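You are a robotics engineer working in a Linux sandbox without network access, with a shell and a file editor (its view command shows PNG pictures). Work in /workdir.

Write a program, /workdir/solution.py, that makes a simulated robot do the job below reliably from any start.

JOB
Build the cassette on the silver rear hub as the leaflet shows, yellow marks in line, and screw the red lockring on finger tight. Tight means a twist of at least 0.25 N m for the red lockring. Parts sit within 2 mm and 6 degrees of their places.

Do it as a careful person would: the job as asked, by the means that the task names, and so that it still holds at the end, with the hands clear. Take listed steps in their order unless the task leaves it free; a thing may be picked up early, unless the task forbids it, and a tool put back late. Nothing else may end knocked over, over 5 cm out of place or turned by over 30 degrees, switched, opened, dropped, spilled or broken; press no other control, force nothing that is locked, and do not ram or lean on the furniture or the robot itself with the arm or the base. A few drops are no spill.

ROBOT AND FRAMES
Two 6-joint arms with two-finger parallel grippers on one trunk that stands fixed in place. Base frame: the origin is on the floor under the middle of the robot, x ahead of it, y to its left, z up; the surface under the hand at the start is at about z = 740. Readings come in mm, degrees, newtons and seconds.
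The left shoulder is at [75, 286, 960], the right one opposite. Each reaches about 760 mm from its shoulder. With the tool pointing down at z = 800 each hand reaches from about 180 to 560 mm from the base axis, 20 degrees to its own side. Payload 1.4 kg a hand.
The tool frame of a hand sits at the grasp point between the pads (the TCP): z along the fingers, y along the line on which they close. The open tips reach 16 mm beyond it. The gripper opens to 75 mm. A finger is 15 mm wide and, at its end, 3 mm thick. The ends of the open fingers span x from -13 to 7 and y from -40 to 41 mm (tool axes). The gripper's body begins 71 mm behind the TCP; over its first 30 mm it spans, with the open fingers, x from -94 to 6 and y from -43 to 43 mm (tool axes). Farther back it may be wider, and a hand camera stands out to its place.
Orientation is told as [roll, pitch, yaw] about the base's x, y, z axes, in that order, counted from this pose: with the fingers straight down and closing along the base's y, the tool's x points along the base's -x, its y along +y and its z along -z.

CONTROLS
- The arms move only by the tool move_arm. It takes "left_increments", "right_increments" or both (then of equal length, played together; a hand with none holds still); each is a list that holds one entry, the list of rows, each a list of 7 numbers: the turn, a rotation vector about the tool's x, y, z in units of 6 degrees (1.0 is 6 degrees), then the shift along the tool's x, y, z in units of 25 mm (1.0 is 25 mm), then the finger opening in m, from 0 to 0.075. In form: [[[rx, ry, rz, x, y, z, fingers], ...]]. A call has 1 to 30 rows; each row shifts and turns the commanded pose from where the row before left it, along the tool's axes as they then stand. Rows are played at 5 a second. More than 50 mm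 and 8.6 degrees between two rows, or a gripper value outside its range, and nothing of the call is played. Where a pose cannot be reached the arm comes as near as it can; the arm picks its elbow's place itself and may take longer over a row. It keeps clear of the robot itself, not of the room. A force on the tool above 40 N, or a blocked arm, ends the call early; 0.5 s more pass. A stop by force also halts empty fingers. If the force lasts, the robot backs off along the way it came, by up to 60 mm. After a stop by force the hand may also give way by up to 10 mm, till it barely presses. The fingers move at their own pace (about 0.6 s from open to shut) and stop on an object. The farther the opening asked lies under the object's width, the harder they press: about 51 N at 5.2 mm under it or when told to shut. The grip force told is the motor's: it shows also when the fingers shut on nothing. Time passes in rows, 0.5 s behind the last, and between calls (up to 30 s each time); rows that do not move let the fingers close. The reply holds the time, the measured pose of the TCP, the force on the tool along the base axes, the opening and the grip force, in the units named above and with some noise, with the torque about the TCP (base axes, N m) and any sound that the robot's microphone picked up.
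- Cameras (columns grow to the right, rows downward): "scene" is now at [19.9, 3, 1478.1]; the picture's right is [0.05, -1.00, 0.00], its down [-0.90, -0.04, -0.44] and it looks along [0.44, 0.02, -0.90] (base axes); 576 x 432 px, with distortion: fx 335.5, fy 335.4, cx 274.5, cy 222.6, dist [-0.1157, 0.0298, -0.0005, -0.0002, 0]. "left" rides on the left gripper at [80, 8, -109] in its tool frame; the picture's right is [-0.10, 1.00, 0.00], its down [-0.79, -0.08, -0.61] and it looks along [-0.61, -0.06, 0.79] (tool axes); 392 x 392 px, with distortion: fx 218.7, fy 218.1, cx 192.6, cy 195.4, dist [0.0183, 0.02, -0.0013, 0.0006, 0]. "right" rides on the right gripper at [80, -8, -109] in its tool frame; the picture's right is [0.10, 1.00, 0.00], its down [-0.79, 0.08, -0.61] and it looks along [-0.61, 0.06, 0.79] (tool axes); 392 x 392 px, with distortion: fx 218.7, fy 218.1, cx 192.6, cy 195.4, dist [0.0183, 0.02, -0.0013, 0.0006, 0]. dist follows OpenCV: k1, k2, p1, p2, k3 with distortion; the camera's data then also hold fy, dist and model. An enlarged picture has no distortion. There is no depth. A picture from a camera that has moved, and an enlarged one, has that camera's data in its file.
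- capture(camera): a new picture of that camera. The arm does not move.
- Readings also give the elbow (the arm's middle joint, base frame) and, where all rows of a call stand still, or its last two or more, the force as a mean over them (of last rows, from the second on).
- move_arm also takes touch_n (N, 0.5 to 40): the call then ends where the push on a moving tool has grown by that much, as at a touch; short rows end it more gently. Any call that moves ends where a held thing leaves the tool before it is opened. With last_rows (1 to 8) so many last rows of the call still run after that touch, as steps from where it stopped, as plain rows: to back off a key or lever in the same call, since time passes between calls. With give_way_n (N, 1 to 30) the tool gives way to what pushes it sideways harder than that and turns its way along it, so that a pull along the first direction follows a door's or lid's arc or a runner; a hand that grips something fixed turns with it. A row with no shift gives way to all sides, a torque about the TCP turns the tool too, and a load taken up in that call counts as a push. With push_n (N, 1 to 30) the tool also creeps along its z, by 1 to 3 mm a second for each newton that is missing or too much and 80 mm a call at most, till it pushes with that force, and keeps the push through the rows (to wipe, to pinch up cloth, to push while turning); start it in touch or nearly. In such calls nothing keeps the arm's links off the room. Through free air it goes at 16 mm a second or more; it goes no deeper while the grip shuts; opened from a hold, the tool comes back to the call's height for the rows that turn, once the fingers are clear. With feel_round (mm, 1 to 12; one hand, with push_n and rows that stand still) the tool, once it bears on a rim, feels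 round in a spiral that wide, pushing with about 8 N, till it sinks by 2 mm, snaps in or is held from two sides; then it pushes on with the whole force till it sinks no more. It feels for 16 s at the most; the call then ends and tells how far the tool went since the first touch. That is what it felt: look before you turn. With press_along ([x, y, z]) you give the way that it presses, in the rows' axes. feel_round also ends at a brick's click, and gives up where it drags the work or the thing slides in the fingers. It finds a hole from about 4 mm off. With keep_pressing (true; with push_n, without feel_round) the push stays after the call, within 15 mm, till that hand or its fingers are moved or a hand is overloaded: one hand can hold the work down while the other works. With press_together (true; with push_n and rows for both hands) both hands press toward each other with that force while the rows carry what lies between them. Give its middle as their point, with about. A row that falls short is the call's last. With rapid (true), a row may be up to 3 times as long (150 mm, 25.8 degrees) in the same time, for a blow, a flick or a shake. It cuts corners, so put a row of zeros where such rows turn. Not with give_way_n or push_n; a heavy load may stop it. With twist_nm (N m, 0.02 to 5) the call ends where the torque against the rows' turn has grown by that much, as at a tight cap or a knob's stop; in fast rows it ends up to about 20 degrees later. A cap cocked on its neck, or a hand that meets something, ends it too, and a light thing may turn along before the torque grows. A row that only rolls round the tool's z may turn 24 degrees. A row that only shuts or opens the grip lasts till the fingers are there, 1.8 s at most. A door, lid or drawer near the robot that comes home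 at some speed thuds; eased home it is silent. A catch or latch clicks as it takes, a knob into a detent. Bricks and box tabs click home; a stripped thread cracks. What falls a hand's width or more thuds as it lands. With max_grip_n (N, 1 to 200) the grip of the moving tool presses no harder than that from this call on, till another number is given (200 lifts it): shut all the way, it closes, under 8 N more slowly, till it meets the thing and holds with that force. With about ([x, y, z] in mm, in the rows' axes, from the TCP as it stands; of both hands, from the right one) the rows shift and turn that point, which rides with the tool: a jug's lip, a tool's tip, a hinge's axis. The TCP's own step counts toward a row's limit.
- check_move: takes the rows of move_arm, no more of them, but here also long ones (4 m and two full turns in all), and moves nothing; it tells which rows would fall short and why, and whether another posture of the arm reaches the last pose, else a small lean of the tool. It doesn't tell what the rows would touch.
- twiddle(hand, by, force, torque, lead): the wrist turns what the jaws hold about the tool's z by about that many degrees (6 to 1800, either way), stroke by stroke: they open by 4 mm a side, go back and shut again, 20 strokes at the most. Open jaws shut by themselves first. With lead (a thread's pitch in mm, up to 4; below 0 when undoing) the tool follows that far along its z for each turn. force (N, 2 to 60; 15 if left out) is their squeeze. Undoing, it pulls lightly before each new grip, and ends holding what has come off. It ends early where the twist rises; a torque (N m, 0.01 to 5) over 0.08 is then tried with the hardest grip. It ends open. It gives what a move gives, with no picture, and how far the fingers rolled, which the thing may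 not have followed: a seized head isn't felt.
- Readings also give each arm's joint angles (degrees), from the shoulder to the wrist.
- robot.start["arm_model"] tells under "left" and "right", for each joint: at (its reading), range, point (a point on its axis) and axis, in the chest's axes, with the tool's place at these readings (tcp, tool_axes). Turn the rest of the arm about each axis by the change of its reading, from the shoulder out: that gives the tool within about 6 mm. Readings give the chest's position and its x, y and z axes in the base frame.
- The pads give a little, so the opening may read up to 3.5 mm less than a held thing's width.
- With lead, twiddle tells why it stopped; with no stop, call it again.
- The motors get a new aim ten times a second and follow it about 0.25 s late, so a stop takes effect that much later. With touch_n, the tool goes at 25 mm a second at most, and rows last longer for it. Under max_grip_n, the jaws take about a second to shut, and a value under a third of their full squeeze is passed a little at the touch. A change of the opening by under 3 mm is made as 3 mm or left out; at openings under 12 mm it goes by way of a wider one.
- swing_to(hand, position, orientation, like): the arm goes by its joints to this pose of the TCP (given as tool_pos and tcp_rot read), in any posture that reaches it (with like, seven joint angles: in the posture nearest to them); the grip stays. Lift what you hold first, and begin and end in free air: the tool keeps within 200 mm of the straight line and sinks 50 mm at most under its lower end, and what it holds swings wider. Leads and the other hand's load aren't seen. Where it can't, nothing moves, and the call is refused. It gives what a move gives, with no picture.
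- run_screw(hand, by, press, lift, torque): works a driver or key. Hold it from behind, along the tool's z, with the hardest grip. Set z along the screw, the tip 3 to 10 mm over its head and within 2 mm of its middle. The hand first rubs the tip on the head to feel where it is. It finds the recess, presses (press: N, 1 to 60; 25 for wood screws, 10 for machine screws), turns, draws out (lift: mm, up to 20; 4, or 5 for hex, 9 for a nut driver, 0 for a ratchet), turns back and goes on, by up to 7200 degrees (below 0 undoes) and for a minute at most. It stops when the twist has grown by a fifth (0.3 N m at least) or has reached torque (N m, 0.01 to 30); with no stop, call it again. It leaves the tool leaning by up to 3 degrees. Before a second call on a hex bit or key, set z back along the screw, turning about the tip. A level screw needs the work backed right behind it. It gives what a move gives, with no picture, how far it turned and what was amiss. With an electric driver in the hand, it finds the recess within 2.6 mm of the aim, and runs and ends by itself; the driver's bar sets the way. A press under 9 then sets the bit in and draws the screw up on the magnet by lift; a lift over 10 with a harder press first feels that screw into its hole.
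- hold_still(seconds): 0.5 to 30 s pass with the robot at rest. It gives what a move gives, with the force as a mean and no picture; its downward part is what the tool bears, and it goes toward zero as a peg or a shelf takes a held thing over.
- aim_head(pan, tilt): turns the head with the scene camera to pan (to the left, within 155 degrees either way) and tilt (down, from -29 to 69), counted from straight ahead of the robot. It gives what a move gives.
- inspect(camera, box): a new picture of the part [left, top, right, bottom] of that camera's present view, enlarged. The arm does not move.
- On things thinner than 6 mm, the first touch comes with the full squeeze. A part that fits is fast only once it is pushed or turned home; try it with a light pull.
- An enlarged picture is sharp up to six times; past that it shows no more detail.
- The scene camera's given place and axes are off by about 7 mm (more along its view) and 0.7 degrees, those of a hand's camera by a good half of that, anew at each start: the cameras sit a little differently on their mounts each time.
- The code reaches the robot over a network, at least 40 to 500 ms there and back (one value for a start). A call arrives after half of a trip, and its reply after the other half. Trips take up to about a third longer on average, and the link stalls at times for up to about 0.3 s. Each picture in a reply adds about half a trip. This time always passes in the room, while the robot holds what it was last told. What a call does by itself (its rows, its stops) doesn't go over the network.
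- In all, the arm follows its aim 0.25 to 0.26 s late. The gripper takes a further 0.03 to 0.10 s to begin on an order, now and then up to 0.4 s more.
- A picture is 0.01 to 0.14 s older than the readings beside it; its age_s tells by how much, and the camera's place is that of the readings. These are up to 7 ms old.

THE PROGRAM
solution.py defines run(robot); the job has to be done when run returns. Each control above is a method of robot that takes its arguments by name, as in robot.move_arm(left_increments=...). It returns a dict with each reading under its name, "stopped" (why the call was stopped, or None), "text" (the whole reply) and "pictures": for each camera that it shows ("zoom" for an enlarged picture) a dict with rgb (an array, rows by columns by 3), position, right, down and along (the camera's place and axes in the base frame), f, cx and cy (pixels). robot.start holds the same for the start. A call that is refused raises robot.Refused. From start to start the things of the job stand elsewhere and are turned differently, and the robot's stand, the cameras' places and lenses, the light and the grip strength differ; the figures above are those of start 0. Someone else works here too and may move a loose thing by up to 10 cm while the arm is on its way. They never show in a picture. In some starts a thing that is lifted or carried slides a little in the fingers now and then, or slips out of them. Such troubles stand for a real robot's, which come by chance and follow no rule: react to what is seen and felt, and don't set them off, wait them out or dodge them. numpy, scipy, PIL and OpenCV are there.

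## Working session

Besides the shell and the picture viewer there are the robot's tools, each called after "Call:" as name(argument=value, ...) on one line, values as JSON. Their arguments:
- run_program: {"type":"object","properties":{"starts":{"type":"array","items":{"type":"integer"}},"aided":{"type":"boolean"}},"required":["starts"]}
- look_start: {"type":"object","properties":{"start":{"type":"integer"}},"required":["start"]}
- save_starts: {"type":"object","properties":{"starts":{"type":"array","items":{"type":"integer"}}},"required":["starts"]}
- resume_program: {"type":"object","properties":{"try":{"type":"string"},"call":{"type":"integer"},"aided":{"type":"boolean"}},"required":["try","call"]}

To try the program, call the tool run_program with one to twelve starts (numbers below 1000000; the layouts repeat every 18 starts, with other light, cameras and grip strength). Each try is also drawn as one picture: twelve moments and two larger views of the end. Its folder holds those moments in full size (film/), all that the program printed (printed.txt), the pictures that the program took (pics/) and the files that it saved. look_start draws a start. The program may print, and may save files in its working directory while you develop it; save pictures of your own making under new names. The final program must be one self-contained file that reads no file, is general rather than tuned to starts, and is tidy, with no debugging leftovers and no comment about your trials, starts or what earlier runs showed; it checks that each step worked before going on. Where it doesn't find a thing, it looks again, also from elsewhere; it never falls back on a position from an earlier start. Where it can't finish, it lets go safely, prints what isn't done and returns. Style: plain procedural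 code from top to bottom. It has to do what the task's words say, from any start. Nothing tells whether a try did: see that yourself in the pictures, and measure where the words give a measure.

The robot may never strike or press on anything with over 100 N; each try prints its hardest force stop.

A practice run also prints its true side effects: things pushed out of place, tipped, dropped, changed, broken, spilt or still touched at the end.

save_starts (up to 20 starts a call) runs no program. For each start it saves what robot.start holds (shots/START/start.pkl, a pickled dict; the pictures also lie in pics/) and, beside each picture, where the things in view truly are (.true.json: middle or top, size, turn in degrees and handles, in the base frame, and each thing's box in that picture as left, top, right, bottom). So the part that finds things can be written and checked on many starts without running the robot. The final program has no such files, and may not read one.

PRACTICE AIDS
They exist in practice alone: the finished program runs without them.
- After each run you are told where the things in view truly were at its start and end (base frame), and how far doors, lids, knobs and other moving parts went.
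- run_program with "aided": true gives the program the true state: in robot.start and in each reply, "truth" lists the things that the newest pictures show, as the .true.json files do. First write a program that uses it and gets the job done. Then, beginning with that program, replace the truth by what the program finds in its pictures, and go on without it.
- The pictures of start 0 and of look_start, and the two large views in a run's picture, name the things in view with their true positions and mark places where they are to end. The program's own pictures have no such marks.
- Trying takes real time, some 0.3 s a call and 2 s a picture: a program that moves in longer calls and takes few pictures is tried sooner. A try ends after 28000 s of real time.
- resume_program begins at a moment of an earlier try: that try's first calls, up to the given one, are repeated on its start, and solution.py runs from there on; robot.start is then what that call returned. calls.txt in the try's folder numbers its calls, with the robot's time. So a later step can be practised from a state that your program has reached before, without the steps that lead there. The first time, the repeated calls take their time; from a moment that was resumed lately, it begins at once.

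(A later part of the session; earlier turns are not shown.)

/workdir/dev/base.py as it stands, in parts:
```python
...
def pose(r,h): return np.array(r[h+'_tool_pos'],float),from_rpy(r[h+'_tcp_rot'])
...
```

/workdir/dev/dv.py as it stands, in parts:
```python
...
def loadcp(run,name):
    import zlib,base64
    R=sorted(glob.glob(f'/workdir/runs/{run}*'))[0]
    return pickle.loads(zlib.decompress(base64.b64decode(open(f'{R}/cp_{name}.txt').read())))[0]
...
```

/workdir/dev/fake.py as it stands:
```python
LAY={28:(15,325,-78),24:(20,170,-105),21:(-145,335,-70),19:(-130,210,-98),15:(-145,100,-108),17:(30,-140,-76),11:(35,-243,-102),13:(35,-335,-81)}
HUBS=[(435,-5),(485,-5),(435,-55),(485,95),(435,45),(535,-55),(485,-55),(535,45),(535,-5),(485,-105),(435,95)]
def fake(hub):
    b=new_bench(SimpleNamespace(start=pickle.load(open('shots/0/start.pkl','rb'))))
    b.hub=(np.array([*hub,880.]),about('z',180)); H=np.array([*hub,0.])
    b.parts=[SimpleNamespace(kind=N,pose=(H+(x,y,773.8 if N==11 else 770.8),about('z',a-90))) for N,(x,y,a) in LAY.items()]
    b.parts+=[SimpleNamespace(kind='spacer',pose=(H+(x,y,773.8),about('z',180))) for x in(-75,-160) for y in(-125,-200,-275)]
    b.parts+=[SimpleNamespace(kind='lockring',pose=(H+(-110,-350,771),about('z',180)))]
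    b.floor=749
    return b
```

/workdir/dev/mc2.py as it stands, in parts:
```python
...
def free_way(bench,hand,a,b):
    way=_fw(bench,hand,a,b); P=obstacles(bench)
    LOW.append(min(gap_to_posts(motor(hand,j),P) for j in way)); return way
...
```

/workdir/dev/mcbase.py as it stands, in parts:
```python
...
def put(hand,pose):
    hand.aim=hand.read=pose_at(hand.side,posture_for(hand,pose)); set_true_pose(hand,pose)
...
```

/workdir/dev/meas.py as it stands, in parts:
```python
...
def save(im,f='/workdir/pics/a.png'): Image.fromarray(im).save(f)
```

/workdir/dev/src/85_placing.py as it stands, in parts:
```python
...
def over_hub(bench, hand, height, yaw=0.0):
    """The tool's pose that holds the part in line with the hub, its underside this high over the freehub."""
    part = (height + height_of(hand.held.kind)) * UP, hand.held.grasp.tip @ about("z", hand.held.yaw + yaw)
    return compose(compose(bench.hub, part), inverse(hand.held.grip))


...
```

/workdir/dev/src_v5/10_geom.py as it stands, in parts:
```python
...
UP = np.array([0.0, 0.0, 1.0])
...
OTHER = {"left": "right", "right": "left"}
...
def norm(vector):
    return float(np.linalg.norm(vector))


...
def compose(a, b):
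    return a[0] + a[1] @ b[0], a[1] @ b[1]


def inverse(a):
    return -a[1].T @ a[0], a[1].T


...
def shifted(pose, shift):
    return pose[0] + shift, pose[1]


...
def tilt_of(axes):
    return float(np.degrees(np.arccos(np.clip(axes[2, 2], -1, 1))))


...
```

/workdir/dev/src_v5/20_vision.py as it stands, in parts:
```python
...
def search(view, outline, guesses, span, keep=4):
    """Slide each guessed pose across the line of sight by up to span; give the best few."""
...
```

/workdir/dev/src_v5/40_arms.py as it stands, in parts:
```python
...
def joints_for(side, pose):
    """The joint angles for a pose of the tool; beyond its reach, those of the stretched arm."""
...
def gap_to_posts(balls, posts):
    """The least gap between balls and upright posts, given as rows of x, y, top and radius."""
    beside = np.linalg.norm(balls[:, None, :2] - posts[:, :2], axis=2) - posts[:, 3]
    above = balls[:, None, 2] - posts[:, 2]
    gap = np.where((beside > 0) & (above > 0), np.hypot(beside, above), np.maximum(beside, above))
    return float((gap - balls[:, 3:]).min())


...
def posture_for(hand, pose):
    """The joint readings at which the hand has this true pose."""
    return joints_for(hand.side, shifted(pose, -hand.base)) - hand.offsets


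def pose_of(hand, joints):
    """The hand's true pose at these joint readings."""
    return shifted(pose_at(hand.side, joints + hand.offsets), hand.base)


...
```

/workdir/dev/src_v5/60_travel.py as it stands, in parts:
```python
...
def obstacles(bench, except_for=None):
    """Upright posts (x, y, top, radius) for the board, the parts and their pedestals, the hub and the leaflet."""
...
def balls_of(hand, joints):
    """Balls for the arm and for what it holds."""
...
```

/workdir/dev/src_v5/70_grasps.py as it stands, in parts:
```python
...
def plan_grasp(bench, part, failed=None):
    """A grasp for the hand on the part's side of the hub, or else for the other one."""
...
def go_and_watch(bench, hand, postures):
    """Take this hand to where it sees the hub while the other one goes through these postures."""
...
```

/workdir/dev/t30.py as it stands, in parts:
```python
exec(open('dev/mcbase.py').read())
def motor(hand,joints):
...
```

View /workdir/pics/a.png

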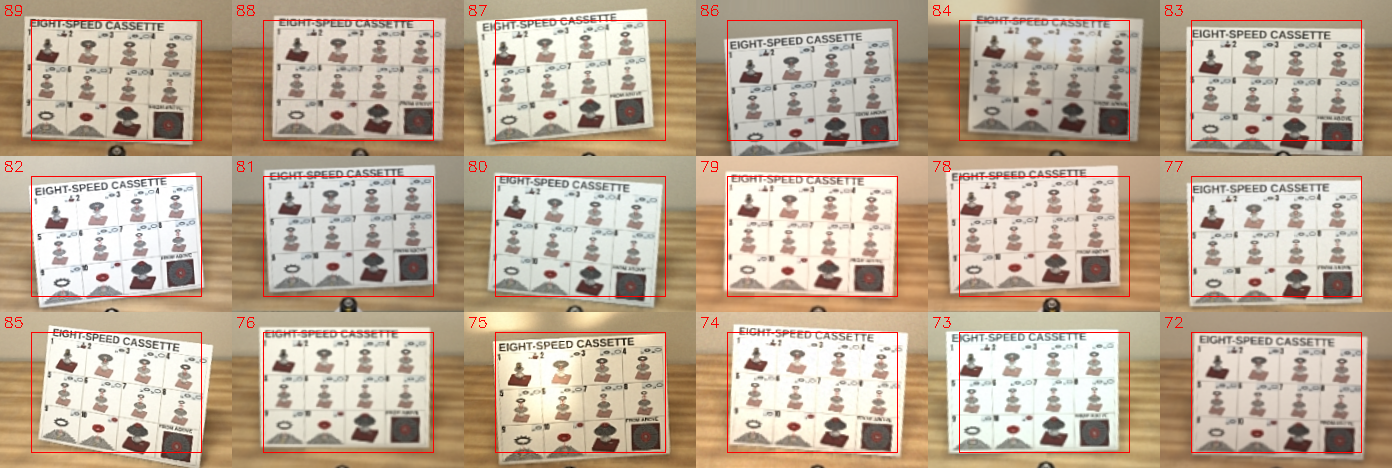

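```bash
cd /workdir && for f in $(grep -l "left the tool\|slipped out" runs/0[2-4]*/log.txt); do echo "== $f"; grep -A4 -B3 "left the tool\|slipped out" $f | grep -v "hub scene\|job board" | sed 's/  */ /g' | cut -c1-170 | head -9; done 2>/dev/null | head -90
```

```text
== runs/033_start26/log.txt
[754 1578s] settled [-0.8 -0.5 -1.2 -0.3 0. -0. ]
[755 1582s] settled [-0.6 0.9 -0. 0.1 -0.1 0. ]
[756 1583s] ring grip 37.00 [-3.4 0. 0.2]
[757 1585s] STOPPED stopped in row 3 (left hand): the held thing left the tool; the commanded pose is now the measured one
[757 1585s] TROUBLE the left arm was stopped in row 3 (left hand): the held thing left the tool; the commanded pose is now the measured one
[758 1585s] TRUTH {'name': 'twenty-eight-tooth sprocket', 'centre': [536.0, 45.0, 848.0], 'yaw': -90.0, 'tilt': 0, 'foot_top_z': [847.0, 849.0]}
[758 1585s] TRUTH {'name': 'black spacer ring', 'centre': [536.0, 45.0, 855.0], 'yaw': -90.0, 'tilt': 0, 'foot_top_z': [854.0, 857.0]}
[758 1585s] TRUTH {'name': 'twenty-four-tooth sprocket', 'centre': [536.0, 45.0, 853.0], 'yaw': -90.0, 'tilt': 0, 'foot_top_z': [852.0, 854.0]}
[758 1585s] TRUTH {'name': 'black spacer ring', 'centre': [536.0, 45.0, 865.0], 'yaw': -90.0, 'tilt': 0, 'foot_top_z': [863.0, 866.0]}
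== runs/034_start44/log.txt
[753 1533s] settled [-0.6 -0.4 -0.1 -0.1 0.2 0. ]
[754 1533s] hub hand #463 0.60 [-0.1 -0.3 -0.1 0.1 -0. -0. ]
[755 1535s] ring grip 37.10 [-0.8 -0.1 0.3]
[756 1544s] STOPPED stopped in row 25 (left hand): the held thing left the tool; the commanded pose is now the measured one
[756 1544s] stroke 125 False 0.00 [-2. 0.5 1.9] [5. 0. 3.]
[758 1551s] hub hand #464 0.60 [-0.5 -0.8 -0.6 -0.3 -0.1 -0.6]
[758 1551s] ring #465 0.70 [-0.2 -0. 5.5]
[759 1555s] settled [-0.2 -1.1 0.5 0. -0. -0.2]
== runs/034_start45/log.txt
[945 1732s] settled [-0.9 1.5 1.6 0.1 -0.3 0. ]
[946 1732s] hub hand #617 0.61 [-0.7 1. 1.1 -0. -0.1 0.2]
[947 1734s] ring grip 37.80 [-0.2 -0.8 -0.2]
[948 1735s] STOPPED stopped in row 3 (right hand): the held thing left the tool; the commanded pose is now the measured one
[948 1735s] stroke 15 False 0.00 [-1.2 -0.3 -0.2] [ 5. -1. 0.]
[950 1738s] hub hand #618 0.61 [ 0.8 -1.5 -0.8 0. 0. -0.2]
[950 1738s] ring #619 0.92 [-0.1 -0.1 5.6]
[951 1742s] settled [-0.4 3.1 -0.3 -0. -0.2 0.2]
--
== runs/034_start47/log.txt
[398 685s] close_in [-2.4 -1. -1.9 -0. 0.4 -0.4]
[399 687s] gripped 71.00
[400 689s] picked 71.00 [-2.3 0.5 -0.4]
[401 691s] STOPPED stopped in row 5 (right hand): the held thing left the tool; the commanded pose is now the measured one
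[401 691s] TROUBLE the right arm was stopped in row 5 (right hand): the held thing left the tool; the commanded pose is now the measured one
[402 691s] TRUTH {'name': 'twenty-eight-tooth sprocket', 'centre': [485.0, -55.0, 848.0], 'yaw': -91.0, 'tilt': 0, 'foot_top_z': [847.0, 849.0]}
[402 691s] TRUTH {'name': 'black spacer ring', 'centre': [485.0, -55.0, 855.0], 'yaw': -86.0, 'tilt': 0, 'foot_top_z': [854.0, 857.0]}
[402 691s] TRUTH {'name': 'twenty-four-tooth sprocket', 'centre': [485.0, -55.0, 853.0], 'yaw': -91.0, 'tilt': 0, 'foot_top_z': [852.0, 854.0]}
[402 691s] TRUTH {'name': 'black spacer ring', 'centre': [485.0, -55.0, 865.0], 'yaw': -88.0, 'tilt': 0, 'foot_top_z': [863.0, 866.0]}
== runs/035_start52/log.txt
[732 1447s] hub hand #449 0.64 [-0.2 0.2 0. -0.1 -0. -0.1]
[733 1451s] settled [-0.4 0.4 0.1 0.2 -0. 0.1]
[734 1451s] hub hand #450 0.66 [-0.2 0.2 0.2 -0.1 -0. 0. ]
[735 1453s] STOPPED stopped in row 3 (right hand): the held thing left the tool; the commanded pose is now the measured one
[735 1453s] TROUBLE the right arm was stopped in row 3 (right hand): the held thing left the tool; the commanded pose is now the measured one
[736 1453s] TRUTH {'name': 'twenty-eight-tooth sprocket', 'centre': [485.0, -104.0, 848.0], 'yaw': -90.0, 'tilt': 0, 'foot_top_z': [847.0, 849.0]}
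[736 1453s] TRUTH {'name': 'black spacer ring', 'centre': [485.0, -104.0, 855.0], 'yaw': -90.0, 'tilt': 0, 'foot_top_z': [853.0, 856.0]}
[736 1453s] TRUTH {'name': 'twenty-four-tooth sprocket', 'centre': [485.0, -104.0, 853.0], 'yaw': -91.0, 'tilt': 0, 'foot_top_z': [852.0, 853.0]}
[736 1453s] TRUTH {'name': 'black spacer ring', 'centre': [485.0, -104.0, 864.0], 'yaw': -91.0, 'tilt': 0, 'foot_top_z': [863.0, 866.0]}
== runs/035_start53/log.txt
[843 1682s] settled [ 0.1 0.7 -0.3 0.3 0.2 0.5]
[844 1682s] hub hand #532 0.64 [ 0.3 0.7 0.2 -0.1 -0. -0.1]
[845 1684s] ring grip 38.20 [-0.1 -0.1 -0.4]
[846 1685s] STOPPED stopped in row 3 (left hand): the held thing left the tool; the commanded pose is now the measured one
[846 1685s] stroke 10 False 0.00 [-1.2 -0.4 0.8] [-1. 1. 3.]
[848 1687s] hub hand #533 0.64 [-0.4 -0.8 -0.2 0.1 0.1 0.1]
[848 1687s] ring #534 0.93 [-0.1 -0.1 5.6]
[849 1692s] settled [-0.8 0.3 2.2 -0. -0. 0.1]
--
== runs/042_start66/log.txt
[57 112s] close_in [ 1.3 -1.2 0.1 0.1 -0.2 -0.1]
[58 115s] gripped 1.30
[59 118s] picked 1.30 [ 0.4 1.2 -1.6]
[60 120s] STOPPED stopped in row 7 (left hand): the held thing left the tool; the commanded pose is now the measured one
[60 120s] TROUBLE the left arm was stopped in row 7 (left hand): the held thing left the tool; the commanded pose is now the measured one
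[61 120s] TRUTH {'name': 'twenty-eight-tooth sprocket', 'centre': [498.0, 150.0, 761.0], 'yaw': -81.0, 'tilt': 12, 'foot_top_z': [746.0, 777.0]}
[61 120s] TRUTH {'name': 'black spacer ring', 'centre': [325.0, -230.0, 772.0], 'yaw': -90.0, 'tilt': 0, 'foot_top_z': [771.0, 774.0]}
[61 120s] TRUTH {'name': 'twenty-four-tooth sprocket', 'centre': [505.0, 64.0, 770.0], 'yaw': -105.0, 'tilt': 0, 'foot_top_z': [769.0, 771.0]}
[61 120s] TRUTH {'name': 'black spacer ring', 'centre': [325.0, -305.0, 772.0], 'yaw': -90.0, 'tilt': 0, 'foot_top_z': [771.0, 774.0]}
== runs/045_start82/log.txt
[389 655s] close_in [-0.2 -0.6 0.2 0. 0.1 -0. ]
[390 657s] gripped 70.90
[391 659s] picked 70.90 [-0.3 1. -1. ]
[392 661s] STOPPED stopped in row 5 (right hand): the held thing left the tool; the commanded pose is now the measured one
[392 661s] TROUBLE the right arm was stopped in row 5 (right hand): the held thing left the tool; the commanded pose is now the measured one
[393 661s] TRUTH {'name': 'twenty-eight-tooth sprocket', 'centre': [535.0, 45.0, 848.0], 'yaw': -90.0, 'tilt': 0, 'foot_top_z': [847.0, 849.0]}
[393 661s] TRUTH {'name': 'black spacer ring', 'centre': [535.0, 45.0, 855.0], 'yaw': -89.0, 'tilt': 0, 'foot_top_z': [854.0, 857.0]}
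[393 661s] TRUTH {'name': 'twenty-four-tooth sprocket', 'centre': [535.0, 45.0, 853.0], 'yaw': -90.0, 'tilt': 0, 'foot_top_z': [852.0, 854.0]}
[393 661s] TRUTH {'name': 'black spacer ring', 'centre': [535.0, 45.0, 865.0], 'yaw': -89.0, 'tilt': 0, 'foot_top_z': [863.0, 866.0]}
== runs/045_start89/log.txt
[957 1891s] settled [-0.1 -0.4 -0.7 0. -0.1 0.1]
[958 1891s] hub hand #618 0.63 [ 0.1 -0.3 -0.2 -0. -0.1 0.1]
[959 1893s] ring grip 37.10 [-2.5 -0.4 -0.1]
[960 1901s] STOPPED stopped in row 19 (left hand): the held thing left the tool; the commanded pose is now the measured one
[960 1901s] stroke 90 False 0.00 [ 0.6 -0.2 -0.4] [4. 2. 0.]
[962 1907s] hub hand #619 0.65 [-0.7 -0.8 -0.6 -0.1 0. -0.6]
[962 1907s] ring #620 0.88 [-0.1 0.1 5.6]
[963 1911s] settled [ 0.3 -0.3 1.6 -0.1 -0.1 -0.2]
== runs/047_start94/log.txt
[154 168s] held #23 0.84 [-0. -2.5 3.5 0.6 0.3 0.1]
```

```bash
cd /workdir && grep -A6 -B8 "left the tool\|slipped out" runs/047_start94/log.txt | sed 's/  */ /g' | cut -c1-170 | head -20; grep -A18 "TROUBLE" runs/045_start82/log.txt | grep -i "seventeen" | head -2;  grep -A18 "TROUBLE" runs/034_start47/log.txt | grep -i "seventeen" | head -2; grep -h "gripped 7[01]" -A3 runs/0[34]*/log.txt | grep -c picked; sed -n '385,395p' runs/045_start82/calls.txt | cut -c1-200
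```

```text
[142 154s] settled [ 0.5 -0.4 3.6 -0.2 -0.7 -0.2]
[144 158s] settled [-0.6 -0.7 0.3 0. -0.6 -0.2]
[146 162s] settled [ 1.5 0.8 3.3 -0.3 -0.1 0.1]
[150 168s] lower 19 [-0.3 0.3 12.2] [-0.3 -0.7 0.4] [-0.7 0. -2.3]
[154 168s] mark 0.00 0.00
[154 168s] held #23 0.84 [-0. -2.5 3.5 0.6 0.3 0.1]
[154 168s] on hub [-0.3 2.9 15.7] [-0.8 -1. 0.6]
[154 168s] tier 0
[155 172s] STOPPED stopped in row 4 (left hand): the held thing left the tool; the commanded pose is now the measured one
[156 172s] STOPPED stopped in row 4 (left hand): the held thing left the tool; the commanded pose is now the measured one
[156 172s] TROUBLE the left arm was stopped in row 4 (left hand): the held thing left the tool; the commanded pose is now the measured one
[158 172s] TRUTH {'name': 'twenty-eight-tooth sprocket', 'centre': [403.0, 25.0, 827.0], 'yaw': -29.0, 'tilt': 79, 'foot_top_z': [768.0, 885.0]}
[158 172s] TRUTH {'name': 'black spacer ring', 'centre': [275.0, -80.0, 772.0], 'yaw': -90.0, 'tilt': 0, 'foot_top_z': [771.0, 774.0]}
[158 172s] TRUTH {'name': 'twenty-four-tooth sprocket', 'centre': [455.0, 215.0, 770.0], 'yaw': -105.0, 'tilt': 0, 'foot_top_z': [769.0, 771.0]}
[158 172s] TRUTH {'name': 'black spacer ring', 'centre': [275.0, -155.0, 772.0], 'yaw': -90.0, 'tilt': 0, 'foot_top_z': [771.0, 774.0]}
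[158 172s] TRUTH {'name': 'twenty-one-tooth sprocket', 'centre': [290.0, 380.0, 770.0], 'yaw': -70.0, 'tilt': 0, 'foot_top_z': [769.0, 771.0]}
[158 172s] TRUTH {'name': 'black spacer ring', 'centre': [275.0, -230.0, 772.0], 'yaw': -90.0, 'tilt': 0, 'foot_top_z': [771.0, 774.0]}
[393 661s] TRUTH {'name': 'seventeen-tooth sprocket', 'centre': [560.0, -76.0, 767.0], 'yaw': -85.0, 'tilt': 28, 'foot_top_z': [746.0, 787.0]}
[492 833s] TRUTH {'name': 'seventeen-tooth sprocket', 'centre': [564.0, -95.0, 770.0], 'yaw': -78.0, 'tilt': 0, 'foot_top_z': [769.0, 771.0]}
[402 691s] TRUTH {'name': 'seventeen-tooth sprocket', 'centre': [509.0, -203.0, 769.0], 'yaw': -85.0, 'tilt': 28, 'foot_top_z': [745.0, 793.0]}
[441 726s] TRUTH {'name': 'seventeen-tooth sprocket', 'centre': [509.0, -203.0, 769.0], 'yaw': -85.0, 'tilt': 28, 'foot_top_z': [745.0, 793.0]}
51
385 647.1 s inspect
386 650.7 s move_arm
387 650.8 s inspect
388 654.9 s move_arm
389 654.9 s inspect
390 656.9 s move_arm
391 658.9 s move_arm
392 661.0 s move_arm
393 661.1 s capture
394 662.7 s move_arm
395 665.5 s move_arm
```

```bash
cd /workdir && python3 - <<'E'
import re,glob,numpy as np
for R in sorted(glob.glob('runs/03[45]_*')+glob.glob('runs/04[25]_*'),key=lambda r:int(r.split('start')[1])):
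    out=[];kind=None;state=0
    for l in open(R+'/log.txt'):
        m=re.search(r'\] PART (\w+)',l)
        if m: kind=m[1]; state=0
        if '] picked' in l: state=1
        if state==1 and 'left the tool' in l: out.append(f'{kind}:OUT'); state=0
        if state==1 and '] held #' in l:
            d=np.array(re.findall(r'\[([^\]]*)\]',l)[-1].split(),float); state=0
            big=kind in('28','24','21','19')
            if not big and (np.linalg.norm(d[:3])>3.5 or np.linalg.norm(d[3:])>5): out.append(f'{kind}:{np.linalg.norm(d[:3]):.0f}mm/{np.linalg.norm(d[3:5]):.0f}/{d[5]:.0f}')
    print(R[5:],*out)
E
```

```text
034_start36
034_start37
034_start38
034_start39
034_start40
034_start41
034_start42
034_start43
034_start44
034_start45
034_start46
034_start47 17:OUT
035_start48 spacer:3mm/6/0
035_start49
035_start50
035_start51
035_start52
035_start53
035_start54
035_start56
035_start57
035_start58
035_start59 spacer:3mm/5/0
042_start60
042_start61
042_start62
042_start63
042_start66 28:OUT
035_start67
042_start69
042_start72
042_start73
042_start74
042_start75
042_start76
045_start77
045_start78
045_start79
045_start80
045_start81
045_start82 17:OUT
045_start83
045_start84
042_start85
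045_start86
045_start87
045_start88
045_start89
```

```bash
cd /workdir && grep -B32 -m1 "left the tool" runs/045_start82/log.txt | grep "PART\|close_in\|tier\|CHECK" | sed 's/  */ /g'; grep -B32 -m1 "left the tool" runs/034_start47/log.txt | grep "PART\|close_in\|tier\|CHECK" | sed 's/  */ /g'; cat > dev/t31.py <<'E'
exec(open('dev/mcbase.py').read())
for run in ('045_start82','034_start47'):
    b=loadcp(run,'8_0'); kind=17
    b.__dict__.setdefault('missed',[])
    part=[p for p in b.parts if p.kind==17][0]
    g=plan_grasp(b,part); h=g.hand; o=b.hands[OTHER[h.name]]; T=compose(part.pose,g.take)
    go_and_watch(b,o,g.postures)
    b.parts=[p for p in b.parts if p is not part]
    put(h,shifted(T,40*UP)); h.opening=0.
    h.held=SimpleNamespace(kind=kind,grip=inverse(g.hold),grasp=g,yaw=0,home=part.pose)
    way=free_way(b,h,joints_for(h.side,h.aim),posture_for(h,over_hub(b,h,36)))
    print(run,h.name,'lean',tilt_of(-g.take[1]),len(way))
    for j in way[:9]: P=compose(pose_of(h,j),h.held.grip); print(P[0]-part.pose[0],round(tilt_of(P[1]),1),round(gap_to_posts(balls_of(h,j),obstacles(b)),1),j)
E
python3 dev/t31.py; grep -h "PART 17" runs/04[25]*/log.txt | sed 's/  */ /g' | awk '{print $NF}' | sort | uniq -c
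```

```text
[374 627s] CHECKPOINT 8_0 374
[374 627s] PART 17 right [19.7 19.2 0.4] 0.00
[383 643s] close_in [ 0.1 -0.7 -0.1 -0.1 0.2 0.1]
[385 647s] close_in [-1.8 -0.5 -2.3 -0.1 0.3 0. ]
[387 651s] close_in [ 0.8 0.1 0.3 0.1 -0. 0.1]
[389 655s] close_in [-0.2 -0.6 0.2 0. 0.1 -0. ]
[377 648s] PART 17 right [15.7 32. 0.6] 0.00
[386 662s] close_in [-0.7 -2.1 -0. -0. -0.2 -0. ]
[388 666s] close_in [ 0.3 0.2 0.7 0. -0.3 -1.1]
[390 670s] close_in [ 0.2 0.1 1.4 -0.1 -0.1 -0.1]
[392 674s] close_in [-0.1 0.4 -1.3 0. -0.1 -0.8]
[394 678s] close_in [-2. -0.3 -1.8 -0.1 0.4 -1.7]
[396 681s] close_in [-0.2 0.5 0.9 0. -0.2 -0.2]
[398 685s] close_in [-2.4 -1. -1.9 -0. 0.4 -0.4]
045_start82 right lean 40.00000000000001 11
[-0.25  6.86 52.53] 0.1 37.0 [ 18.46  42.99  85.89  13.28  72.13 -19.08]
[-0.62 14.91 67.29] 0.3 29.0 [ 19.52  42.07  83.86  16.    73.27 -17.6 ]
[-1.15 24.98 85.79] 0.4 19.4 [ 20.82  41.2   80.9   19.59  74.68 -15.77]
[ -1.78  37.26 108.33] 0.7 24.2 [ 22.4   40.62  76.54  24.29  76.39 -13.58]
[ -2.4   50.52 132.59] 0.9 35.8 [ 24.06  40.69  70.77  29.82  78.22 -11.26]
[ -3.12  62.11 153.93] 1.1 38.6 [25.49 41.38 64.69 35.13 79.8  -9.25]
[ -3.63  71.31 170.81] 1.3 48.6 [26.6  42.53 58.86 39.79 81.04 -7.69]
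[-11.56  93.62 163.96] 1.0 37.7 [29.6  43.03 59.75 37.77 84.26 -3.47]
[-18.31 112.29 157.8 ] 0.8 31.7 [32.09 43.84 59.9  36.46 86.98  0.01]
034_start47 right lean 19.999999999999993 11
[-0.06 -0.01 54.62] 0.0 43.7 [ 12.31  42.52  79.65  41.9   83.24 -22.64]
[-0.22 -0.05 71.82] 0.0 44.0 [ 12.31  41.34  77.62  45.11  83.24 -22.64]
[-0.48 -0.11 93.36] 0.0 45.6 [ 12.31  40.14  74.64  49.29  83.24 -22.64]
[ -0.86  -0.19 119.  ] 0.0 57.2 [ 12.31  39.17  70.38  54.52  83.24 -22.64]
[ -2.81   8.44 138.39] 0.0 65.4 [ 13.43  38.81  66.58  58.44  83.87 -20.73]
[ -8.65  36.95 140.37] 0.1 49.4 [ 17.11  39.04  65.82  58.33  85.95 -14.5 ]
[-14.29  64.54 142.28] 0.2 27.3 [20.64 39.9  64.   58.91 88.02 -8.53]
[-19.41  89.07 143.97] 0.2 19.3 [23.73 41.17 61.5  59.99 89.88 -3.29]
[-23.61 109.42 145.37] 0.3 20.6 [26.24 42.68 58.63 61.38 91.41  1.01]
     24 0.00
```

```bash
cd /workdir && cat > solution.py <<'E'
import numpy as np
from scipy.spatial.transform import Rotation
def run(robot):
    r=robot.hold_still(seconds=3); print(r['right_tool_pos'],r['right_width'],r['right_grip_force'])
    A=Rotation.from_euler('xyz',r['right_tcp_rot'],degrees=True).as_matrix()@np.diag([-1.,1,-1])
    for k in range(7):
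        d=A.T@[0,0,2.]/25
        r=robot.move_arm(right_increments=[[[0,0,0,*map(float,d),0.0]]*10])
        print(r['clock'],r['right_tool_pos'],r['right_width'],r['right_grip_force'],r['stopped'])
E
```

```text
(no output)
```

Call:
resume_program(try="045_start82", call=391)

```text
start 82: the program ran to its end; ended at 680 s after 8 calls; force stops 0; side effects: none; picture: runs/050_start82/film.png
truly, at the start (base frame, mm): twenty-eight-tooth sprocket middle [550.0, 370.0, 770.0], turned -78.0 degrees; black spacer ring middle [375.0, -80.0, 772.0], turned -90.0 degrees; twenty-four-tooth sprocket middle [555.0, 215.0, 770.0], turned -105.0 degrees; black spacer ring middle [375.0, -155.0, 772.0], turned -90.0 degrees; twenty-one-tooth sprocket middle [390.0, 380.0, 770.0], turned -70.0 degrees; black spacer ring middle [375.0, -230.0, 772.0], turned -90.0 degrees; nineteen-tooth sprocket middle [405.0, 255.0, 770.0], turned -98.0 degrees; black spacer ring middle [460.0, -80.0, 772.0], turned -90.0 degrees; seventeen-tooth sprocket middle [565.0, -95.0, 770.0], turned -76.0 degrees; black spacer ring middle [460.0, -155.0, 772.0], turned -90.0 degrees; fifteen-tooth sprocket middle [390.0, 145.0, 770.0], turned -108.0 degrees; black spacer ring middle [460.0, -230.0, 772.0], turned -90.0 degrees; thirteen-tooth sprocket middle [570.0, -290.0, 770.0], turned -81.0 degrees; eleven-tooth sprocket middle [570.0, -198.0, 771.0], turned -102.0 degrees; red lockring middle [425.0, -305.0, 766.0], turned -90.0 degrees; cassette job board middle [475.0, 45.0, 756.0], turned -90.0 degrees
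truly, at the end (base frame, mm): twenty-eight-tooth sprocket middle [535.0, 45.0, 848.0], turned -90.0 degrees; black spacer ring middle [535.0, 45.0, 855.0], turned -89.0 degrees; twenty-four-tooth sprocket middle [535.0, 45.0, 853.0], turned -90.0 degrees; black spacer ring middle [535.0, 45.0, 865.0], turned -89.0 degrees; twenty-one-tooth sprocket middle [535.0, 45.0, 857.0], turned -90.0 degrees; black spacer ring middle [375.0, -230.0, 772.0], turned -90.0 degrees; nineteen-tooth sprocket middle [535.0, 45.0, 862.0], turned -90.0 degrees; black spacer ring middle [535.0, 45.0, 850.0], turned -90.0 degrees; seventeen-tooth sprocket middle [560.0, -95.0, 771.0], turned -83.0 degrees; black spacer ring middle [535.0, 45.0, 860.0], turned -88.0 degrees; fifteen-tooth sprocket middle [390.0, 145.0, 770.0], turned -108.0 degrees; black spacer ring middle [460.0, -230.0, 772.0], turned -90.0 degrees; thirteen-tooth sprocket middle [570.0, -290.0, 770.0], turned -81.0 degrees; eleven-tooth sprocket middle [570.0, -198.0, 771.0], turned -102.0 degrees; red lockring middle [425.0, -305.0, 766.0], turned -90.0 degrees; silver rear hub middle [535.0, 45.0, 819.0], turned -90.0 degrees
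[558.6, -100.8, 810.7] 70.9 57.8
664.5 [559.8, -100.5, 827.0] 0.0 30.6 stopped in row 8 (right hand): the held thing left the tool; the commanded pose is now the measured one
667.0 [557.1, -101.0, 835.2] 0.0 44.4 None
669.6 [556.9, -100.6, 855.2] 0.0 44.8 None
672.2 [557.7, -100.7, 873.8] 0.0 44.1 None
674.8 [557.9, -101.0, 894.2] 0.0 44.8 None
677.3 [559.4, -99.8, 915.7] 0.0 44.5 None
679.9 [559.4, -100.2, 936.7] 0.0 44.2 None
```

```bash
cd /workdir; for s in 60 61 62 69; do echo "=== $s"; grep "DROP\|RESULT\|TROUBLE\|TRUTH dropped\|TRUTH after\|RETRIEVE\|sunk\|fallen grip" runs/049_start$s/log.txt | grep -v "job board" | sed 's/  */ /g;s/\[[0-9]* [0-9]*s\] //;s/-tooth sprocket//;s/\[ /[/g;s/ \]/]/g' | awk '/^sunk/{s=$0;next} {if(s){print "   " s; s=""} print}' | cut -c1-100; done
```

```text
=== 60
DROP 19 7
TRUTH dropped nineteen [460.0, 47.0, 750.0] 111.00 180
RETRIEVE 19 left True [27.4 53.2 -2.5] 0.00
RETRIEVE 19 left True [20.3 54. -2.4] 0.00
   sunk [-0.7 -0.7 -3.2 -0.6 0.2 -0.1]
fallen grip 23.80 25.08
RETRIEVE 15 left False [18.2 25.7 3.2] 0.00
   sunk [1. -0.4 0.8 -0.2 -0. 0.2]
fallen grip 63.00 65.08
RESULT ok 19 0
TRUTH after nineteen [408.0, 154.0, 771.0] -41.00 174
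DROP 24 3
TRUTH dropped twenty-four [537.0, 95.0, 767.0] -109.00 20
TRUTH dropped nineteen [408.0, 154.0, 771.0] -41.00 174
RETRIEVE 24 left True [12.4 40.9 4.7] 0.00
   sunk [1.4 1.6 0.7 -0.1 0. 0.3]
fallen grip 33.30 35.15
RESULT ok 24 0
TRUTH after nineteen [408.0, 154.0, 771.0] -41.00 174
DROP 28 5
TRUTH dropped twenty-eight [540.0, 236.0, 766.0] -79.00 17
TRUTH dropped nineteen [408.0, 154.0, 771.0] -41.00 174
RETRIEVE 28 left True [23.5 71.7 10.1] 0.00
   sunk [1.3 1.8 1. 0.1 -0.1 0.1]
fallen grip 42.90 43.21
RESULT ok 28 0
TRUTH after nineteen [408.0, 154.0, 771.0] -41.00 174
DROP 21 3
TRUTH dropped twenty-one [407.0, 280.0, 768.0] -78.00 25
TRUTH dropped nineteen [408.0, 154.0, 771.0] -41.00 174
RETRIEVE 21 left True [12. 45.2 -0.] 18.00
RETRIEVE 21 left True [14.2 44.7 -0.8] 12.00
   sunk [-0.2 -0.1 -4.4 0. 0.6 0.1]
fallen grip 0.00 29.11
TROUBLE the fingers missed the fallen 21
RETRIEVE 21 left True [15. 47.8 -3.1] 12.00
RETRIEVE 21 left True [18.5 66. -0.] 18.00
   sunk [1.7 0.7 -2.8 -0.3 0. 0.4]
fallen grip 0.00 29.11
TROUBLE the fingers missed the fallen 21
RETRIEVE 21 left True [36.5 51.8 -4.6] 0.00
RETRIEVE 21 left True [39.5 68.5 -2.7] 0.00
   sunk [1.3 -3.1 -5.8 -0.5 -0.9 -1.]
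fallen grip 0.00 29.11
TROUBLE the fingers missed the fallen 21
RESULT failed 21
=== 61
DROP 13 7
RETRIEVE 13 right False [14.3 15.1 9.5] 0.00
   sunk [-4.7 0.8 6. 0.1 -0.3 0.1]
fallen grip 54.70 57.07
RESULT ok 13 0
TRUTH after thirteen [523.0, -391.0, 771.0] -81.00 8
DROP spacer 3
TRUTH dropped black spacer ring [422.0, -173.0, 765.0] -80.00 45
TRUTH dropped thirteen [523.0, -391.0, 771.0] -81.00 8
RESULT ok spacer 0
TRUTH after black spacer ring [422.0, -173.0, 765.0] -80.00 45
TRUTH after thirteen [523.0, -391.0, 771.0] -81.00 8
DROP 15 3
TRUTH dropped black spacer ring [422.0, -173.0, 765.0] -80.00 46
TRUTH dropped fifteen [351.0, 38.0, 767.0] -108.00 33
TRUTH dropped thirteen [523.0, -391.0, 771.0] -81.00 8
RETRIEVE 15 right False [14.7 9.9 9.9] 24.00
   sunk [-0.8 0.6 1.3 0.2 0.1 0.1]
fallen grip 63.30 65.08
RESULT ok 15 0
TRUTH after black spacer ring [422.0, -173.0, 765.0] -80.00 45
TRUTH after thirteen [523.0, -391.0, 771.0] -81.00 8
DROP 19 5
TRUTH dropped nineteen [395.0, 64.0, 763.0] 89.00 161
TRUTH dropped black spacer ring [422.0, -173.0, 765.0] -80.00 45
TRUTH dropped thirteen [523.0, -391.0, 771.0] -81.00 8
RETRIEVE 19 left True [10.8 68.4 11.3] 0.00
RETRIEVE 19 left True [10.6 57.5 5.1] 0.00
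   sunk [-1.1 0.1 -0.4 -0.1 0.2 -0.1]
fallen grip 23.00 25.08
RESULT ok 19 0
TRUTH after nineteen [357.0, 155.0, 771.0] -98.00 176
TRUTH after black spacer ring [422.0, -173.0, 765.0] -80.00 45
TRUTH after thirteen [523.0, -391.0, 771.0] -81.00 8
=== 62
DROP 17 7
TRUTH dropped seventeen [565.0, -28.0, 765.0] -83.00 25
RETRIEVE 17 right True [12.3 10.5 3.1] 36.00
   sunk [-0.2 -1.1 -1.1 0. 0.3 -0.1]
fallen grip 18.90 21.06
RESULT ok 17 0
TRUTH after seventeen [568.0, -94.0, 771.0] -75.00 8
DROP 24 3
TRUTH dropped twenty-four [551.0, 203.0, 769.0] -109.00 22
TRUTH dropped seventeen [568.0, -94.0, 771.0] -75.00 8
RETRIEVE 24 left True [24.4 49.7 -4.1] 12.00
   sunk [2.9 1.2 -5.4 -0. -0.8 0.9]
fallen grip 0.00 35.15
TROUBLE the fingers missed the fallen 24
TROUBLE neither hand can get at the fallen 24
TROUBLE neither hand can get at the fallen 24
RESULT failed 24
=== 69
DROP 17 7
TRUTH dropped seventeen [467.0, -132.0, 764.0] -85.00 23
RETRIEVE 17 right True [14.6 16.1 5.2] 0.00
   sunk [-1.8 0.7 -1.3 -0.1 0.1 -0.2]
fallen grip 19.00 21.06
RESULT ok 17 0
DROP 28 7
TRUTH dropped twenty-eight [433.0, 216.0, 763.0] -76.00 13
RETRIEVE 28 left True [21.5 13.7 11.] 0.00
RETRIEVE 28 left True [21.5 13.8 5.1] 0.00
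   sunk [0.4 1.5 -0.2 0.2 -0.1 0.3]
fallen grip 41.30 43.21
RESULT ok 28 0
TRUTH after twenty-eight [452.0, 271.0, 771.0] -79.00 5
DROP 13 6
TRUTH dropped twenty-eight [452.0, 271.0, 771.0] -79.00 5
RETRIEVE 13 right False [25.4 35.2 18.7] 0.00
   sunk [-0.7 1.2 0.1 -0.2 -0.1 0.]
fallen grip 54.50 57.07
RESULT ok 13 0
TRUTH after twenty-eight [452.0, 271.0, 771.0] -79.00 5
DROP 15 4
TRUTH dropped twenty-eight [452.0, 271.0, 771.0] -79.00 5
TRUTH dropped fifteen [307.0, 27.0, 765.0] -110.00 29
RETRIEVE 15 right False [32.5 7. 1.8] 6.00
   sunk [-1.5 -0.2 -2.4 0.1 0.6 0.4]
fallen grip 63.10 65.08
RESULT ok 15 0
TRUTH after twenty-eight [451.0, 271.0, 771.0] -79.00 4
```

```bash
cd /workdir && for s in 61 63 73; do echo == $s; awk '/DROP spacer/{p=1} p' runs/049_start$s/log.txt | grep "spacer\|tipped\|fallen\|survey\|RESULT\|TROUBLE\|DROP" | grep -v "TRUTH trouble [nfc]" | sed 's/  */ /g' | cut -c1-110 | awk -v s=$s '{print} /RESULT/{exit}' | (if [ $s = 73 ]; then tail -5; else head -24; fi); done
```

```text
== 61
[250 566s] DROP spacer 3
[251 566s] TRUTH dropped black spacer ring [422.0, -173.0, 765.0] -80.00 45
[251 566s] CHECKPOINT dropspacer_1 251
[284 586s] found spacer [ 411. -328.3 779.6] -179.69 0.90
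[284 586s] found spacer [ 410.4 -253.2 780.7] 179.71 0.83
[284 586s] found spacer [ 325.8 -328.5 779.4] -179.95 0.83
[284 586s] found spacer [ 325.5 -253.4 780. ] 179.68 0.80
[284 586s] found spacer [ 324.9 -178.4 781.2] -179.52 0.76
[284 586s] found spacer [ 411.8 -176.7 779.6] -179.60 0.35
[286 586s] tipped #49 0.94 [ 525.1 -390.1 777.7] 7.54
[288 586s] tipped #50 0.54 [ 414.3 -178.1 773.4] 9.12
[290 586s] tipped #51 0.37 [425.7 -61.4 774.5] 43.38
[290 586s] survey 15 [482.8 -53.9 890.5] -179.62 757.63
[290 586s] RESULT ok spacer 0
== 63
[632 1121s] DROP spacer 5
[633 1121s] TRUTH dropped black spacer ring [478.0, -112.0, 764.0] -86.00 40
[633 1121s] CHECKPOINT dropspacer_1 633
[668 1142s] found spacer [ 378.7 -211. 772.5] 179.77 0.83
[668 1142s] found spacer [ 464.3 -211.3 771.6] 179.86 0.81
[668 1142s] found spacer [ 378.8 -286. 772.2] -179.87 0.79
[668 1142s] found spacer [ 380.7 -136.2 769. ] 179.61 0.71
[668 1142s] found spacer [ 465.7 -287.4 769.5] 179.89 0.69
[668 1142s] found spacer [ 466.3 -135.4 770.3] 179.85 0.40
[670 1142s] tipped #115 0.88 [411.7 200.8 771. ] 7.99
[672 1142s] tipped #116 0.94 [ 484.4 -118.7 758.9] 39.96
[672 1142s] survey 15 [537.2 -10.9 882. ] 179.93 747.33
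[672 1142s] TROUBLE neither hand can get at the fallen spacer
[673 1142s] TRUTH trouble black spacer ring [478.0, -112.0, 764.0] -86.00 40
[704 1177s] found spacer [ 378.9 -286.1 772. ] -179.88 0.78
[704 1177s] found spacer [ 380.7 -136.2 769. ] 179.79 0.73
[704 1177s] found spacer [ 378.7 -211.1 772.3] -178.35 0.70
[704 1177s] found spacer [ 467.1 -288.2 767.7] 178.87 0.61
[704 1177s] found spacer [ 467.6 -212.8 767.4] -179.55 0.58
[704 1177s] found spacer [ 466.5 -135.4 770. ] 179.89 0.39
[706 1177s] tipped #117 0.88 [411.8 200.9 770.9] 8.00
[708 1177s] tipped #118 0.93 [ 484.5 -118.8 758.8] 39.98
[708 1177s] survey 15 [537.2 -10.9 882. ] 179.94 747.33
[708 1177s] TROUBLE neither hand can get at the fallen spacer
== 73
[683 1013s] found spacer [ 416.9 -145.9 773.4] 179.89 0.46
[685 1013s] tipped #122 0.62 [ 421.7 -147.9 762.7] 7.80
[687 1013s] tipped #123 0.37 [434.4 -58.5 762.2] 43.16
[687 1013s] survey 15 [486.6 -17.4 887.4] 179.96 751.51
[687 1013s] RESULT ok spacer 1
```

```bash
cd /workdir && python3 - <<'E'
from PIL import Image
L=[Image.open(f'runs/049_start{s}/fit_{n:03d}.jpg').resize((520,390)) for s,n in ((61,50),(63,116),(73,122))]
im=Image.new('RGB',(1560,390))
for i,l in enumerate(L): im.paste(l,(520*i,0))
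im.save('pics/a.png')
E
```

```text
(no output)
```

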